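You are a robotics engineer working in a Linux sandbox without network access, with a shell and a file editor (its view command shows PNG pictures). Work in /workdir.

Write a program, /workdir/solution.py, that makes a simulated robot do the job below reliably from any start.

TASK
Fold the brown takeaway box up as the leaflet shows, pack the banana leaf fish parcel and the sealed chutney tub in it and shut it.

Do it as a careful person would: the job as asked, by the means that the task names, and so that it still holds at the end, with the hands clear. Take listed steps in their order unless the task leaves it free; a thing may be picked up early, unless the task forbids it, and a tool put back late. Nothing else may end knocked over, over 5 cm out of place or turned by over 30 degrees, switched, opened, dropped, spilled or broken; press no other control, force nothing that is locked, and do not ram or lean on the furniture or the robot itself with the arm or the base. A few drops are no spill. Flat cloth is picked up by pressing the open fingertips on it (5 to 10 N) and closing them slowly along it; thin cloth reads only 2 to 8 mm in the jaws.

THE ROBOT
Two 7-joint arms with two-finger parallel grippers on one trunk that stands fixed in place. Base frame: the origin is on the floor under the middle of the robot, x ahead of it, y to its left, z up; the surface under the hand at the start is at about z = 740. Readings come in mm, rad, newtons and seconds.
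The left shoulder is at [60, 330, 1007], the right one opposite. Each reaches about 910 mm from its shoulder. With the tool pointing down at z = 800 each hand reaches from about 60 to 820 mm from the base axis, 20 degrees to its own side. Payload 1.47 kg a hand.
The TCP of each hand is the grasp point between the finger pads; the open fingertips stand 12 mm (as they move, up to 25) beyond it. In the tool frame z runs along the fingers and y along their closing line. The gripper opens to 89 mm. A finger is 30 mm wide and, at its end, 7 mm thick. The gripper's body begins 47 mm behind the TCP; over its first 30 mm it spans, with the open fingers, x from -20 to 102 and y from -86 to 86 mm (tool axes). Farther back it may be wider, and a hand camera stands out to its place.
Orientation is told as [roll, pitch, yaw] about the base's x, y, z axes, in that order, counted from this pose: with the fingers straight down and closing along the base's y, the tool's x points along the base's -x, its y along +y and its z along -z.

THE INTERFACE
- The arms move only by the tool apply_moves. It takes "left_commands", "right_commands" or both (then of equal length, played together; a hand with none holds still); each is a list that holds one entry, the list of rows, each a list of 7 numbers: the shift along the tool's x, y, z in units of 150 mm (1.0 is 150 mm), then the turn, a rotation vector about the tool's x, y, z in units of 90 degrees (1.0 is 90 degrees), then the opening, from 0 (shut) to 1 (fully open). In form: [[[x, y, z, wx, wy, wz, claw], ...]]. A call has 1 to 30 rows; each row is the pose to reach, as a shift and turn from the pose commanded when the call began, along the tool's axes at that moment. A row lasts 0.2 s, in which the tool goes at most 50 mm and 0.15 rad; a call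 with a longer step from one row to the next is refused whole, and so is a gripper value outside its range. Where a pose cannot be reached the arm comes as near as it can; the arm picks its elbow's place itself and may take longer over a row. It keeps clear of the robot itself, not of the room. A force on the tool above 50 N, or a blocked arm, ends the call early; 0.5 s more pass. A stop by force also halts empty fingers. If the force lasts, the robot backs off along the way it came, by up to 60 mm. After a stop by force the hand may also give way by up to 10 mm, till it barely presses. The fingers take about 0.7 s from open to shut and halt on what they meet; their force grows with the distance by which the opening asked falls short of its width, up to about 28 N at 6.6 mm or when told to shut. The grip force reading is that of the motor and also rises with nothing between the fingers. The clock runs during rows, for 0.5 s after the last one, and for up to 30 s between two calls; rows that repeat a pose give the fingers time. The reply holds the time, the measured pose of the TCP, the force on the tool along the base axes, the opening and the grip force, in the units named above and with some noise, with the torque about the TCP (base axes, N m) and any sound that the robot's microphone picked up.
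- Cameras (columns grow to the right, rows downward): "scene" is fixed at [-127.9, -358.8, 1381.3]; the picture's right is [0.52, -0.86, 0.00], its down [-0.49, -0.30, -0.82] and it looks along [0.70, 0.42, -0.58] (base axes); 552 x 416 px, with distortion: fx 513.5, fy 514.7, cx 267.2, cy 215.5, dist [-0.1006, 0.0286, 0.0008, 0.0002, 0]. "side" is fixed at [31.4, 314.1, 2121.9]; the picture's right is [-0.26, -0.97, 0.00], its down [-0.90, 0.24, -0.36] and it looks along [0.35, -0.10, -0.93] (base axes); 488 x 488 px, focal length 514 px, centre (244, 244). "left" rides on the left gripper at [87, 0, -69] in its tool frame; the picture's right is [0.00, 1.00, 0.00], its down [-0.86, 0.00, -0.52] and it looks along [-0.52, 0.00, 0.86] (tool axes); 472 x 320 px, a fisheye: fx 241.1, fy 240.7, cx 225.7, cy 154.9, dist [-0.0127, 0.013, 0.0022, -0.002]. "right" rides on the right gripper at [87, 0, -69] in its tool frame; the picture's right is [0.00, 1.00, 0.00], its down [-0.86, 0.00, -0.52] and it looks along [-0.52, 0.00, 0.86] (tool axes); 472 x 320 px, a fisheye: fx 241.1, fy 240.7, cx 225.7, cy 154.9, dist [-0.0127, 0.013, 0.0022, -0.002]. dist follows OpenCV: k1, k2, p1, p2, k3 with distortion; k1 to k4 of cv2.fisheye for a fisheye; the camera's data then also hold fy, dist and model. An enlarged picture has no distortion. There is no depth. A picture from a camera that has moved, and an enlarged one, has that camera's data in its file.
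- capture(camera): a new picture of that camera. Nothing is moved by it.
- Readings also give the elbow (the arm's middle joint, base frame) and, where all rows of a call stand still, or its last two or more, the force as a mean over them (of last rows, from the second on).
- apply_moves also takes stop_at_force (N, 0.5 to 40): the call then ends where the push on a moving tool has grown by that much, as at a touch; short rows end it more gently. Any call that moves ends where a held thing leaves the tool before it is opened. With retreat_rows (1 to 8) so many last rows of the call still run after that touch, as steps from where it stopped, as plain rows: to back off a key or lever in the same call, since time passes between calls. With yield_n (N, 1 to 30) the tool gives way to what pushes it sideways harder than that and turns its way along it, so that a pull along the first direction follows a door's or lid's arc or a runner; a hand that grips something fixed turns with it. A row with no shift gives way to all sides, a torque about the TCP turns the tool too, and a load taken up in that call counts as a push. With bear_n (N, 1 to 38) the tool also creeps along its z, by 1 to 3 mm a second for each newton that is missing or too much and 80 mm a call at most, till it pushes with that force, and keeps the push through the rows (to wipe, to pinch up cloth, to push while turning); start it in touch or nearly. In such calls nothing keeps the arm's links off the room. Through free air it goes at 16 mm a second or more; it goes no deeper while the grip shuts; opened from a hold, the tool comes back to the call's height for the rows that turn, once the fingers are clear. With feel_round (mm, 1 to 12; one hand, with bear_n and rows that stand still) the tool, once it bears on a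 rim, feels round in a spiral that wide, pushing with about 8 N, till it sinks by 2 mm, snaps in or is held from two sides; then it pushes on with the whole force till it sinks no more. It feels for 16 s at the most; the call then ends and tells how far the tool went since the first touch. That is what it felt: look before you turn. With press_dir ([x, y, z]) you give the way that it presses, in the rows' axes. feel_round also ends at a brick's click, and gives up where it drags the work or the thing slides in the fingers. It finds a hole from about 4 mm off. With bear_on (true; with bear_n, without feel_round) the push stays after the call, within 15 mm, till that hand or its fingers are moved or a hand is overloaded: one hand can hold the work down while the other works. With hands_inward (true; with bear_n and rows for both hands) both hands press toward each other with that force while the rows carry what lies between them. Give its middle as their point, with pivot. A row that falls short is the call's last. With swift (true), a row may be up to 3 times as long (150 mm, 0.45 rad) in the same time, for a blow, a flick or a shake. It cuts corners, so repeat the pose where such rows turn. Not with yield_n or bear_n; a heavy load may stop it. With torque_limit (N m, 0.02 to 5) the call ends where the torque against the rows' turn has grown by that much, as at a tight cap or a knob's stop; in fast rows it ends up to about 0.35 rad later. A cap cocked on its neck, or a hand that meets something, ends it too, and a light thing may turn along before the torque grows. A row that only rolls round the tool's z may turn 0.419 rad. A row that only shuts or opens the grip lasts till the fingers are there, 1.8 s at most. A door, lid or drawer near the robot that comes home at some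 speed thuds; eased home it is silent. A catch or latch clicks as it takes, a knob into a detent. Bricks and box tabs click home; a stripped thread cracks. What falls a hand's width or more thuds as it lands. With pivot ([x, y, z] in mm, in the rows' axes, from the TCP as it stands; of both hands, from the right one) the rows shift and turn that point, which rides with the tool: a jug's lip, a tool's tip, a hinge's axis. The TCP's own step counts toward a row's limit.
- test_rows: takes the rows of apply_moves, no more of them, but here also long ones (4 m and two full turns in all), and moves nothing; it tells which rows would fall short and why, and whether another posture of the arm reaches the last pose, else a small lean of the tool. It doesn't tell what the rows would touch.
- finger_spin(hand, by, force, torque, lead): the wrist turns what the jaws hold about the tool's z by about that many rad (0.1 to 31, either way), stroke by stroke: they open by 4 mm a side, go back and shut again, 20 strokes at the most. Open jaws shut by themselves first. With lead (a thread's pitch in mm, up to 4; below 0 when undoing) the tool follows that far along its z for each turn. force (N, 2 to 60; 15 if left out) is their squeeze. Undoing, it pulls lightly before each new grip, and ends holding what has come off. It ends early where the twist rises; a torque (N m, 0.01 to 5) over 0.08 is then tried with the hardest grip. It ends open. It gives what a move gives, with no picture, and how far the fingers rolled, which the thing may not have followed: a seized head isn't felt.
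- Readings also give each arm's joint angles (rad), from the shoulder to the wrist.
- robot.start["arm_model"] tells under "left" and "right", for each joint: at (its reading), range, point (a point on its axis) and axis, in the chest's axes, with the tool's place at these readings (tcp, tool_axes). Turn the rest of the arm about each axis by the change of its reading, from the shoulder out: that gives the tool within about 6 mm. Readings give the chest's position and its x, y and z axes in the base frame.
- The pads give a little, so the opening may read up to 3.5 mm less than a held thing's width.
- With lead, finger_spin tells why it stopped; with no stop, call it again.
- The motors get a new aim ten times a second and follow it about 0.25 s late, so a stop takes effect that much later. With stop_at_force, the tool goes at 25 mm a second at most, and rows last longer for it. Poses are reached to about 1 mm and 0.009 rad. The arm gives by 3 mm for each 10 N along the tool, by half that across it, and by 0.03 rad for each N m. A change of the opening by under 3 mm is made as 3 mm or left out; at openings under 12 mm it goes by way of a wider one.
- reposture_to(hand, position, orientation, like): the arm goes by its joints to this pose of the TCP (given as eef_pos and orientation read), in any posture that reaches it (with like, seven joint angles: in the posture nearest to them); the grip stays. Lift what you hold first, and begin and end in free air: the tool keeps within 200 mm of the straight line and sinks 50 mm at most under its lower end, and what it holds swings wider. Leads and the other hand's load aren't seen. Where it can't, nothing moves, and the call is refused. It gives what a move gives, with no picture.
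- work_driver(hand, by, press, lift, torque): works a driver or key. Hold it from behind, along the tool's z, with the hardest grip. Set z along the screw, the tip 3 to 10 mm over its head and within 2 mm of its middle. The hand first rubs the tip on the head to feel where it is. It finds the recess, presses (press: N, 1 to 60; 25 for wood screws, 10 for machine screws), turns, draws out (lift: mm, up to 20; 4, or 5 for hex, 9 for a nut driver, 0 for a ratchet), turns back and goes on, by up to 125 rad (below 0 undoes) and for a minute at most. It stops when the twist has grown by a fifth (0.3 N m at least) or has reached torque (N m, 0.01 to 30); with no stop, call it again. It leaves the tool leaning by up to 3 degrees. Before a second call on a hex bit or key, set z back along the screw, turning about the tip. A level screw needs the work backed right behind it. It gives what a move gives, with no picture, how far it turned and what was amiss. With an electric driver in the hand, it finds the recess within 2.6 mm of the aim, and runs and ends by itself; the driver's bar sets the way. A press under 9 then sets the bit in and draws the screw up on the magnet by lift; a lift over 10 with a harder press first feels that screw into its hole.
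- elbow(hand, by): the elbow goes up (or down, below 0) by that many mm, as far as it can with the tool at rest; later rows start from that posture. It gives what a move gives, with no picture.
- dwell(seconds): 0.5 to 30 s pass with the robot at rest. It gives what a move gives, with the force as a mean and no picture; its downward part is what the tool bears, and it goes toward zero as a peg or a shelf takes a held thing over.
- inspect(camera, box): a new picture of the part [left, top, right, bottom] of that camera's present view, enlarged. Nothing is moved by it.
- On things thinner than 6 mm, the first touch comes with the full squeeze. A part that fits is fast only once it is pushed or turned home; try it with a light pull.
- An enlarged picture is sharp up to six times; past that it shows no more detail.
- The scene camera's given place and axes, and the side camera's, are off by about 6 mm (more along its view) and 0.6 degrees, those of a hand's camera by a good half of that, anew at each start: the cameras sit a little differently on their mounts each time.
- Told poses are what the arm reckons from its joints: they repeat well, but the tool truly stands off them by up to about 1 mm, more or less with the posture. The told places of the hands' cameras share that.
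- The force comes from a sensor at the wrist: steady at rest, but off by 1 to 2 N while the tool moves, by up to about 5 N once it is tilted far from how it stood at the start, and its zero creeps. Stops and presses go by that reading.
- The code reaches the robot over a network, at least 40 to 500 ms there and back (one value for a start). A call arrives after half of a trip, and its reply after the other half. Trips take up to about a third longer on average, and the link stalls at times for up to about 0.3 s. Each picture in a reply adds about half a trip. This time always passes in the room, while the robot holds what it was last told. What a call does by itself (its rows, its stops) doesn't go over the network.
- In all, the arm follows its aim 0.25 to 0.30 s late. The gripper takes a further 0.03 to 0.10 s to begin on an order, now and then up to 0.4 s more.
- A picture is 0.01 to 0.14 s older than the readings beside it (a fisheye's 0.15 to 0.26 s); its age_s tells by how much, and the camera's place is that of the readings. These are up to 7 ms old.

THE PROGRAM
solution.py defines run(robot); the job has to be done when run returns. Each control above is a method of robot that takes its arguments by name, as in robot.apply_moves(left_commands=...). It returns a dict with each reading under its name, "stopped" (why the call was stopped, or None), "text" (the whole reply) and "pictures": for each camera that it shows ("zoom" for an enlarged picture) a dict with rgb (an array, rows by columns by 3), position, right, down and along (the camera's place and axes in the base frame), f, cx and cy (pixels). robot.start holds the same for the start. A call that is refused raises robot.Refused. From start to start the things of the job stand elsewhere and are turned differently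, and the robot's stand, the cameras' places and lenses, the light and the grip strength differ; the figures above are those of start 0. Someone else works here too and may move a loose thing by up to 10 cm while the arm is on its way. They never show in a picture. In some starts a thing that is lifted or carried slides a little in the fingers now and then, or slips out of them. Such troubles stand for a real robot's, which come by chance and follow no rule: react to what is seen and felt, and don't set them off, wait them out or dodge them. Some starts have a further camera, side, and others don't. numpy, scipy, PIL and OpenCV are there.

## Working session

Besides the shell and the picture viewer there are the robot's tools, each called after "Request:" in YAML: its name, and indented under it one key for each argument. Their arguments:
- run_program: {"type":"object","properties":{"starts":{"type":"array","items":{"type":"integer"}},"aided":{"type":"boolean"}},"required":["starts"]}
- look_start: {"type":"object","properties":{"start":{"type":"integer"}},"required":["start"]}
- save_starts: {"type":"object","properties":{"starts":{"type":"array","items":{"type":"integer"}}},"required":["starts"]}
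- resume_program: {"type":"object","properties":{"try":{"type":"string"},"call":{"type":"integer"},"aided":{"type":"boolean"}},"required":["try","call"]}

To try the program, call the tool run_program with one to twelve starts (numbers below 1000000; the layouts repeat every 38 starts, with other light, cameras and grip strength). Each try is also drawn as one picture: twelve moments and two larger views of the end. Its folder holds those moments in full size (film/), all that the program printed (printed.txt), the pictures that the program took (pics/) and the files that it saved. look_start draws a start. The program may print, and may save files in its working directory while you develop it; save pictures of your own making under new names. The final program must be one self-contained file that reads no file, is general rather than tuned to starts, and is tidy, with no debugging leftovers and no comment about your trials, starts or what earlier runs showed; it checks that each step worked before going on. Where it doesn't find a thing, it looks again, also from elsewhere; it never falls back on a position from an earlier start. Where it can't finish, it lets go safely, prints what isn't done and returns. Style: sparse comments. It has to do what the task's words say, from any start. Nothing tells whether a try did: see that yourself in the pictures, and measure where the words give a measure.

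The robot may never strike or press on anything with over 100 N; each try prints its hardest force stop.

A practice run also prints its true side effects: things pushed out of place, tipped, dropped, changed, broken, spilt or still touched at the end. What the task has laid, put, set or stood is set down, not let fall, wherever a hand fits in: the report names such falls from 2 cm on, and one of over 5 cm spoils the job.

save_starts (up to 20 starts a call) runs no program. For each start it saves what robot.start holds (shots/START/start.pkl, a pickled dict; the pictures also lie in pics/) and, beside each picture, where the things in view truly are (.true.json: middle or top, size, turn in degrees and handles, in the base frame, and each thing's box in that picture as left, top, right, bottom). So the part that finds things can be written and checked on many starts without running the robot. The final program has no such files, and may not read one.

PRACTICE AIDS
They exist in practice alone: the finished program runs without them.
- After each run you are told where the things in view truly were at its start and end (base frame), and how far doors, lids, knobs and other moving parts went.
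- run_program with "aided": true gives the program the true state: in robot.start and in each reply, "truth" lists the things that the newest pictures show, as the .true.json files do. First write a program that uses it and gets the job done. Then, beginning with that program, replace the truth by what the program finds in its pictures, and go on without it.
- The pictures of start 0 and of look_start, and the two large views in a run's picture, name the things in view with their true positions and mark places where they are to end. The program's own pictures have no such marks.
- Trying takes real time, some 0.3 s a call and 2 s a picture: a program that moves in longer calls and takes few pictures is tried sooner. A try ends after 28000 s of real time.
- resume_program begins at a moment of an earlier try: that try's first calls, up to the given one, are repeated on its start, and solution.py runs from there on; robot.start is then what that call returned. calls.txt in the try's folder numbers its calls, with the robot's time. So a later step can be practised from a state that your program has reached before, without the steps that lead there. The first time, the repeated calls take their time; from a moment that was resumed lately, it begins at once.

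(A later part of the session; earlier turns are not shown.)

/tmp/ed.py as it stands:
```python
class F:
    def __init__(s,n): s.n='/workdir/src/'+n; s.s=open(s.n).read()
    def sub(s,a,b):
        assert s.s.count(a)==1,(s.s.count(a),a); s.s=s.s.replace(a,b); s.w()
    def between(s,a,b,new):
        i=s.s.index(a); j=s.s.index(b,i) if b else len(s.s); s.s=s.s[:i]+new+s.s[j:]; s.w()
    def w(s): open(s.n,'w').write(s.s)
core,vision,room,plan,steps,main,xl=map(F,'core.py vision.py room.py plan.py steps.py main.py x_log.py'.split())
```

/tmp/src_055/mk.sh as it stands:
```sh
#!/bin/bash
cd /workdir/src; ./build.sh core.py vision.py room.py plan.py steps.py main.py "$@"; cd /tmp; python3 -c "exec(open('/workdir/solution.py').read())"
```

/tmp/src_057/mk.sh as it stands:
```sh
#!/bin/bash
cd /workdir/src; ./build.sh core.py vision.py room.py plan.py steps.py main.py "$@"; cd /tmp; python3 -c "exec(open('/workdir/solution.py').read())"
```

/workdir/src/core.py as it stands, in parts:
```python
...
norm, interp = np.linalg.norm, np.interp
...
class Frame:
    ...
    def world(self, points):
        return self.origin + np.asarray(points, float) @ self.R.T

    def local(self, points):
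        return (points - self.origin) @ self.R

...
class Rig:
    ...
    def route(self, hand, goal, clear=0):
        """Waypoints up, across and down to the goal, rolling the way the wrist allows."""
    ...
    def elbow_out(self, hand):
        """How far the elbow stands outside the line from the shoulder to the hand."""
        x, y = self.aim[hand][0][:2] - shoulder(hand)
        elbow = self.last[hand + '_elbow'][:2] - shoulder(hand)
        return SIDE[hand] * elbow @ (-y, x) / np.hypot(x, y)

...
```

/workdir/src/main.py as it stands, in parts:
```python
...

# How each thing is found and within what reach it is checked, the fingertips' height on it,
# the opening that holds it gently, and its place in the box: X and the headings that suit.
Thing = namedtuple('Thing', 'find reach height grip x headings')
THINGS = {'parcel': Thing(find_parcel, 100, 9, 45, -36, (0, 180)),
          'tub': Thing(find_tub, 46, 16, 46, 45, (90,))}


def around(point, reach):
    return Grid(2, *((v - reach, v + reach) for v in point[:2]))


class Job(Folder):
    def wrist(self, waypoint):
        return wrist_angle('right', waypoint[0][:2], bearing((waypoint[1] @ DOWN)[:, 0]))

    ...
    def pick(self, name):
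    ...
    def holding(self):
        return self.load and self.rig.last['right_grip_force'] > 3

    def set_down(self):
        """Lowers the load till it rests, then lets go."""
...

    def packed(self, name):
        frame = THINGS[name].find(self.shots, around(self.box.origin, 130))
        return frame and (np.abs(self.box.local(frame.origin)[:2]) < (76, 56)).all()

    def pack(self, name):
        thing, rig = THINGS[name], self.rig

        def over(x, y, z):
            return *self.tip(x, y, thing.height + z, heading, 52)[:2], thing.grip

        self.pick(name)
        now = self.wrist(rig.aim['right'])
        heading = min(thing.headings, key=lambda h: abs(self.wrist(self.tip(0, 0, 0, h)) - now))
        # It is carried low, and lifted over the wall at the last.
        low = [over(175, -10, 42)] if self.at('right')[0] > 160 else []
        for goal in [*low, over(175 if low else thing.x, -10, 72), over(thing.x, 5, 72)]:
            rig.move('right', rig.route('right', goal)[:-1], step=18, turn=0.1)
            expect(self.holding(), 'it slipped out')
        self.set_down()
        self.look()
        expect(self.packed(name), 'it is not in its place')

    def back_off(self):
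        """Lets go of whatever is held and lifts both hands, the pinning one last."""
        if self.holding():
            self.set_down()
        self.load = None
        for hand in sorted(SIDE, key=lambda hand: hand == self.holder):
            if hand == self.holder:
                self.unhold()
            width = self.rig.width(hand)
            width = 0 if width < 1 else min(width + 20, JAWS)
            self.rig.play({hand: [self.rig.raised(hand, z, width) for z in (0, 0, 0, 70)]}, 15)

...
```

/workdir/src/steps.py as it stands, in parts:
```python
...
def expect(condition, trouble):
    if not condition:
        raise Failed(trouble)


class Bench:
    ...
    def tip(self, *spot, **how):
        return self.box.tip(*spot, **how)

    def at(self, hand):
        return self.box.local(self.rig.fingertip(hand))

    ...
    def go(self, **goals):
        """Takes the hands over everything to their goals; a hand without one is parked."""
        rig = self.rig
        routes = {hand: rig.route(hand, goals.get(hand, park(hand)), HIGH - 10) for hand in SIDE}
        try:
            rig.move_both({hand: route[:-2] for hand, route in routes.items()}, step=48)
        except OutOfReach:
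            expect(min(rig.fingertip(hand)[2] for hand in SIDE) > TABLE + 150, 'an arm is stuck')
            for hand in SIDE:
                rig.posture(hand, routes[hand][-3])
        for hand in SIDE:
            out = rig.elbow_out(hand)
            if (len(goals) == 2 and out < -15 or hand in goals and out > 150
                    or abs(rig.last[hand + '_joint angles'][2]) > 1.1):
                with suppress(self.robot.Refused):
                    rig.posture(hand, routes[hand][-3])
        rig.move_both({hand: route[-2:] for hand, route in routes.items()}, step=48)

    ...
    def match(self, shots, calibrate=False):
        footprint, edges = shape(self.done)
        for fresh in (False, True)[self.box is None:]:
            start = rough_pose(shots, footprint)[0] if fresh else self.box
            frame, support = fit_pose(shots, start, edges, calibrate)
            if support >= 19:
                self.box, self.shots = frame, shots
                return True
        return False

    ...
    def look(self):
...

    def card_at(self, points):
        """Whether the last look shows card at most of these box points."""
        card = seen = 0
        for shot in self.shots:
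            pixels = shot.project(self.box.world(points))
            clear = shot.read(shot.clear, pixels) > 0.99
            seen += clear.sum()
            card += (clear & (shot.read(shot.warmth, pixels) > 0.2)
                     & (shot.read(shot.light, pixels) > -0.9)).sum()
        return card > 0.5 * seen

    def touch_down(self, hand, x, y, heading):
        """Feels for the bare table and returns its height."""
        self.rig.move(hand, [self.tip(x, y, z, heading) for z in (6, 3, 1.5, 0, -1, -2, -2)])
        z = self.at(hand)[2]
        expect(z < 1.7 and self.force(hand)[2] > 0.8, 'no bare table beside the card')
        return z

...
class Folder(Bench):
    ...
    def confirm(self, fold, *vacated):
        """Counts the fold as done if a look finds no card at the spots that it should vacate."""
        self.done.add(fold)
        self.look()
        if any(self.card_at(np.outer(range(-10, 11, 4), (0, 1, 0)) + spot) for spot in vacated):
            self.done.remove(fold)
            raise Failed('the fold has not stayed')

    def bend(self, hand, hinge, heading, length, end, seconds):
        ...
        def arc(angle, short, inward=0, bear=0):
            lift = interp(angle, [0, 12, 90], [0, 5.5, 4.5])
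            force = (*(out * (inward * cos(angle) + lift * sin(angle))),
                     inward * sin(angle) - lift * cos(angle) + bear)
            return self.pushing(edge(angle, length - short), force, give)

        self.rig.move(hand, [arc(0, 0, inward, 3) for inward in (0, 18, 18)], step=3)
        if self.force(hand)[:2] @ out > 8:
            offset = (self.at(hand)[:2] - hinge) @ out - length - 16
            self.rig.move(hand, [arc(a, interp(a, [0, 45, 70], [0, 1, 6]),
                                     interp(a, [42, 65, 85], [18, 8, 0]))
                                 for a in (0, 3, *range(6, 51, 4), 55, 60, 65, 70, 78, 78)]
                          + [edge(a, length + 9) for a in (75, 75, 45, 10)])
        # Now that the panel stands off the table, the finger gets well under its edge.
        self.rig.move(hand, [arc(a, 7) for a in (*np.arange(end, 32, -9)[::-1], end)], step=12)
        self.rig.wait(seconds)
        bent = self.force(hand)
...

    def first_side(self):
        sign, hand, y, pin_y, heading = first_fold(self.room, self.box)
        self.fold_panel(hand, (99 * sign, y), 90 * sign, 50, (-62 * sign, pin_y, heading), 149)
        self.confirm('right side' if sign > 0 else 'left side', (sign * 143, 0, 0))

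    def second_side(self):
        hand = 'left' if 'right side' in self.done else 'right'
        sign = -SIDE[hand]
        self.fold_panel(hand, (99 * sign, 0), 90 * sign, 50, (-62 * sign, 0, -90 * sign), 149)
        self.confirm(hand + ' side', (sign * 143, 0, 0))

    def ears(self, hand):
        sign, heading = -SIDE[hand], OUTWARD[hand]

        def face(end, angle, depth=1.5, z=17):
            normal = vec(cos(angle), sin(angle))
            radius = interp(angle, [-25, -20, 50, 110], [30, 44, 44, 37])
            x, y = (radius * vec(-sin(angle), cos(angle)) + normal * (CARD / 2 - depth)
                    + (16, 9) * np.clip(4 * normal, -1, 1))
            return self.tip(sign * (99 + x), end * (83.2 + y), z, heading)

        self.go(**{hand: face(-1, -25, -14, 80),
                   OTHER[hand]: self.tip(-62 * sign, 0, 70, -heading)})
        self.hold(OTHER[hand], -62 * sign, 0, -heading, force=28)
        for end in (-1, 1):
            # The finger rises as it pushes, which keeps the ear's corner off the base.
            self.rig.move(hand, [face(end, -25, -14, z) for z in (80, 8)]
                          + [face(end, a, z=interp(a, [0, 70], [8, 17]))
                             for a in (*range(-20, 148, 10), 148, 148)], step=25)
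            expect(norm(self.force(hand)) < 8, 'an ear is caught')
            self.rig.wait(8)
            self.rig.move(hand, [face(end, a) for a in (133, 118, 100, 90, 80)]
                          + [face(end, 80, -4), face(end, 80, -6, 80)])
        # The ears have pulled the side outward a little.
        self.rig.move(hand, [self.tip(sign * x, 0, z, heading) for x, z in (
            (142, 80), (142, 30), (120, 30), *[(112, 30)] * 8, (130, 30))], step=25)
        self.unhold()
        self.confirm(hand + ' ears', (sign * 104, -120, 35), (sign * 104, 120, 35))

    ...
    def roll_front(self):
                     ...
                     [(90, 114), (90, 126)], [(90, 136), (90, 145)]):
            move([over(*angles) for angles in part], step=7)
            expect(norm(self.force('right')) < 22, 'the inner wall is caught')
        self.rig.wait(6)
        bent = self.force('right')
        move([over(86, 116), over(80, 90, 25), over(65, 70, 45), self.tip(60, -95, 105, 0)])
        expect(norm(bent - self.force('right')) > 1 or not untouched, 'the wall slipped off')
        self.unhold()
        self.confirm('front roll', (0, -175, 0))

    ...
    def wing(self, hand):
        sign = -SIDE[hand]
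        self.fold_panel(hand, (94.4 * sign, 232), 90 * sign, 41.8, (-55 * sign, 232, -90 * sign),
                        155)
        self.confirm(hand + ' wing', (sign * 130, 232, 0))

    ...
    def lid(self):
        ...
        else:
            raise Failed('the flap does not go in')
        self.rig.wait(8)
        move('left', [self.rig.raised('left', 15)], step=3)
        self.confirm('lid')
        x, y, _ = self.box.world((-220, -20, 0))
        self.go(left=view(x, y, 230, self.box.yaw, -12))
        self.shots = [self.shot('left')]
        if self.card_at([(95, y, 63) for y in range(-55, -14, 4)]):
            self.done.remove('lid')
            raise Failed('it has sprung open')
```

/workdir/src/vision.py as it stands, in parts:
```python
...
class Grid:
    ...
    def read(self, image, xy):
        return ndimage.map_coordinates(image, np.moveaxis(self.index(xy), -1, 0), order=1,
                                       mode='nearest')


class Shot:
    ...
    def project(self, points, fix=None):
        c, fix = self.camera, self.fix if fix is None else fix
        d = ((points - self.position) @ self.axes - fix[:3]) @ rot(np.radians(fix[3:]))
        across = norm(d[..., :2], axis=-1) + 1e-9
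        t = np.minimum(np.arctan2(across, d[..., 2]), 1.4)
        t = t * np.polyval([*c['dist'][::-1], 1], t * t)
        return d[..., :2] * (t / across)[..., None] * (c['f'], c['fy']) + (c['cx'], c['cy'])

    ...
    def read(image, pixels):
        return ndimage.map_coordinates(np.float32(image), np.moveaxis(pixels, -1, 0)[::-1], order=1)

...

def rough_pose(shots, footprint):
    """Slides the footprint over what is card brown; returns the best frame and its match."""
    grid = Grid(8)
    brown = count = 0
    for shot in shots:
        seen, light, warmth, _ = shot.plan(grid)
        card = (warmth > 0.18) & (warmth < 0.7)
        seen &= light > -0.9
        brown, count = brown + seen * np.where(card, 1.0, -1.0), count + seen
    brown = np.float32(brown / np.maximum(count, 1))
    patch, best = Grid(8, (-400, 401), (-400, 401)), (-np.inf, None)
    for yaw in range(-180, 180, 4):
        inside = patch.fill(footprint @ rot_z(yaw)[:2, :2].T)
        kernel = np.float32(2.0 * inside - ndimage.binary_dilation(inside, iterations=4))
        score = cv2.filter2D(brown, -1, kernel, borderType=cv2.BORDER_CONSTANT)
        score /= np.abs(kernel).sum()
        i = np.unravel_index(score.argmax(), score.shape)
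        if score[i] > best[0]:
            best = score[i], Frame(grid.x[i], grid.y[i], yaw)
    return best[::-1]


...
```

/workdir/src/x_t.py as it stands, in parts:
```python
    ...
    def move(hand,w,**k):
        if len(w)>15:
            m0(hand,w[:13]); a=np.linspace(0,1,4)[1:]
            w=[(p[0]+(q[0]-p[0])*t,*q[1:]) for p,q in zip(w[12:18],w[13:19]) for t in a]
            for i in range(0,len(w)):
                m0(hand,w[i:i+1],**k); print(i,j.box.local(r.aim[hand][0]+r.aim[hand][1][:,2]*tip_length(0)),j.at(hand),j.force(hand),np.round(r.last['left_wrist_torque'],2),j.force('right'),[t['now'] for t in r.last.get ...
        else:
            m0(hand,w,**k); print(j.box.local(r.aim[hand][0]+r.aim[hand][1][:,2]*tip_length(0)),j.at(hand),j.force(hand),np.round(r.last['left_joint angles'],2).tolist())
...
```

```bash
cd /workdir; rm -rf /tmp/src_059; cp -r src /tmp/src_059; cat > /tmp/e1.py <<'E'
exec(open('/tmp/ed.py').read())
steps.between("    def card_at(self, points):","    def touch_down",'''    def card_along(self, start, end):
        """Whether the last look shows unbroken card from one box point to the other."""
        votes = 0
        for shot in self.shots:
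            pixels = shot.project(self.box.world(np.linspace(start, end, 12)))
            # Shade makes card and table warmer alike.
            tan = shot.read(shot.warmth + 0.22 * shot.light, pixels)
            tan = tan[shot.read(shot.clear, pixels) > 0.99]
            if len(tan) > 8:
                votes += 1 if tan.min() > max(0.13, tan.max() - 0.12) else -1
        return votes > 0

''')
steps.between('        """Counts the fold as done if a look','            self.done.remove(fold)','''        """Counts the fold as done unless a look finds card along lines that it should vacate."""
        self.done.add(fold)
        self.look()
        if any(self.card_along(*line) for line in vacated):
''')
steps.sub("""        self.confirm('right side' if sign > 0 else 'left side', (sign * 143, 0, 0))
""","""        self.confirm_side(sign)
""")
steps.sub("""        self.confirm(hand + ' side', (sign * 143, 0, 0))
""","""        self.confirm_side(sign)
""")
steps.sub("""    def first_side(self):
""","""    def confirm_side(self, sign):
        self.confirm('right side' if sign > 0 else 'left side',
                     [(sign * 104, 0, 0), (sign * 132, 0, 0)])

    def first_side(self):
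""")
steps.sub("""        self.confirm(hand + ' ears', (sign * 104, -120, 35), (sign * 104, 120, 35))""",
"""        self.confirm(hand + ' ears', *([(sign * 101, end * 95, 35), (sign * 106, end * 130, 35)]
                                       for end in (-1, 1)))""")
steps.sub("(0, -175, 0))","[(0, -125, 0), (0, -185, 0)])")
steps.sub("(sign * 130, 232, 0))","[(sign * 99, 180, 0), (sign * 127, 180, 0)])")
steps.sub("self.card_at([(95, y, 63) for y in range(-55, -14, 4)])","self.card_along((95, -55, 63), (95, -15, 63))")
steps.sub("offset = (self.at(hand)[:2] - hinge) @ out - length - 16","offset = max((self.at(hand)[:2] - hinge) @ out - length - 16, -3)")
steps.sub("""            out = rig.elbow_out(hand)
            if (len(goals) == 2 and out < -15 or hand in goals and out > 150
                    or abs(rig.last[hand + '_joint angles'][2]) > 1.1):
""","""            out, twist = rig.elbow_out(hand), abs(rig.last[hand + '_joint angles'][2])
            if (len(goals) == 2 and (out < -15 or twist > 0.7) or hand in goals and out > 150
                    or twist > 1.1):
""")
main.sub("""# How each thing is found and within what reach it is checked, the fingertips' height on it,
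# the opening that holds it gently, and its place in the box: X and the headings that suit.
Thing = namedtuple('Thing', 'find reach height grip x headings')
THINGS = {'parcel': Thing(find_parcel, 100, 9, 45, -36, (0, 180)),
          'tub': Thing(find_tub, 46, 16, 46, 45, (90,))}
""","""# How each thing is found and within what reach it is checked, the fingertips' height on it,
# the opening that holds it gently, and the spots and headings that suit it in the box.
Thing = namedtuple('Thing', 'find reach height grip spots headings')
THINGS = {'parcel': Thing(find_parcel, 100, 9, 45, [(-36, 5)], (0, 180)),
          'tub': Thing(find_tub, 46, 16, 46, [(45, 5), (-45, 5), *product((60, -60), (-22, 30))],
                       (90,))}
""")
main.between("    def packed(self, name):","    def back_off",'''    def packed(self, name):
        """A frame on the thing if the last look shows it in the box."""
        frame = THINGS[name].find(self.shots, around(self.box.origin, 130))
        inside = frame and (np.abs(self.box.local(frame.origin)[:2]) < (76, 56)).all()
        return frame if inside else None

    def pack(self, name):
        def over(x, y, z):
            return *self.tip(x, y, thing.height + z, heading, 52)[:2], thing.grip

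        def gap(spot):
            beside = np.abs(parcel.local(self.box.world((*spot, 0)))[:2]) - (26, 50)
            return min(norm(np.maximum(beside, 0)), 42)

        if self.packed(name):
            return
        thing, rig, parcel = THINGS[name], self.rig, self.packed('parcel')
        x, y = max(thing.spots, key=gap) if parcel else thing.spots[0]
        self.pick(name)
        now = self.wrist(rig.aim['right'])
        heading = min(thing.headings, key=lambda h: abs(self.wrist(self.tip(0, 0, 0, h)) - now))
        # It is carried low, and lifted over the wall at the last.
        low = [over(175, -10, 42)] if self.at('right')[0] > 160 else []
        for goal in [*low, over(175 if low else x, -10, 72), over(x, y, 72)]:
            rig.move('right', rig.route('right', goal)[:-1], step=18, turn=0.1)
            expect(self.holding(), 'it slipped out')
        self.set_down()
        self.look()
        expect(self.packed(name), 'it is not in its place')

''')
vision.sub("returns the best frame and its match.","returns the best frame.")
vision.sub("    return best[::-1]","    return best[1]")
steps.sub("rough_pose(shots, footprint)[0]","rough_pose(shots, footprint)")
E
python3 /tmp/e1.py; rm src/x_t.py; src/mk.sh x_log.py
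```

```text
(no output)
```

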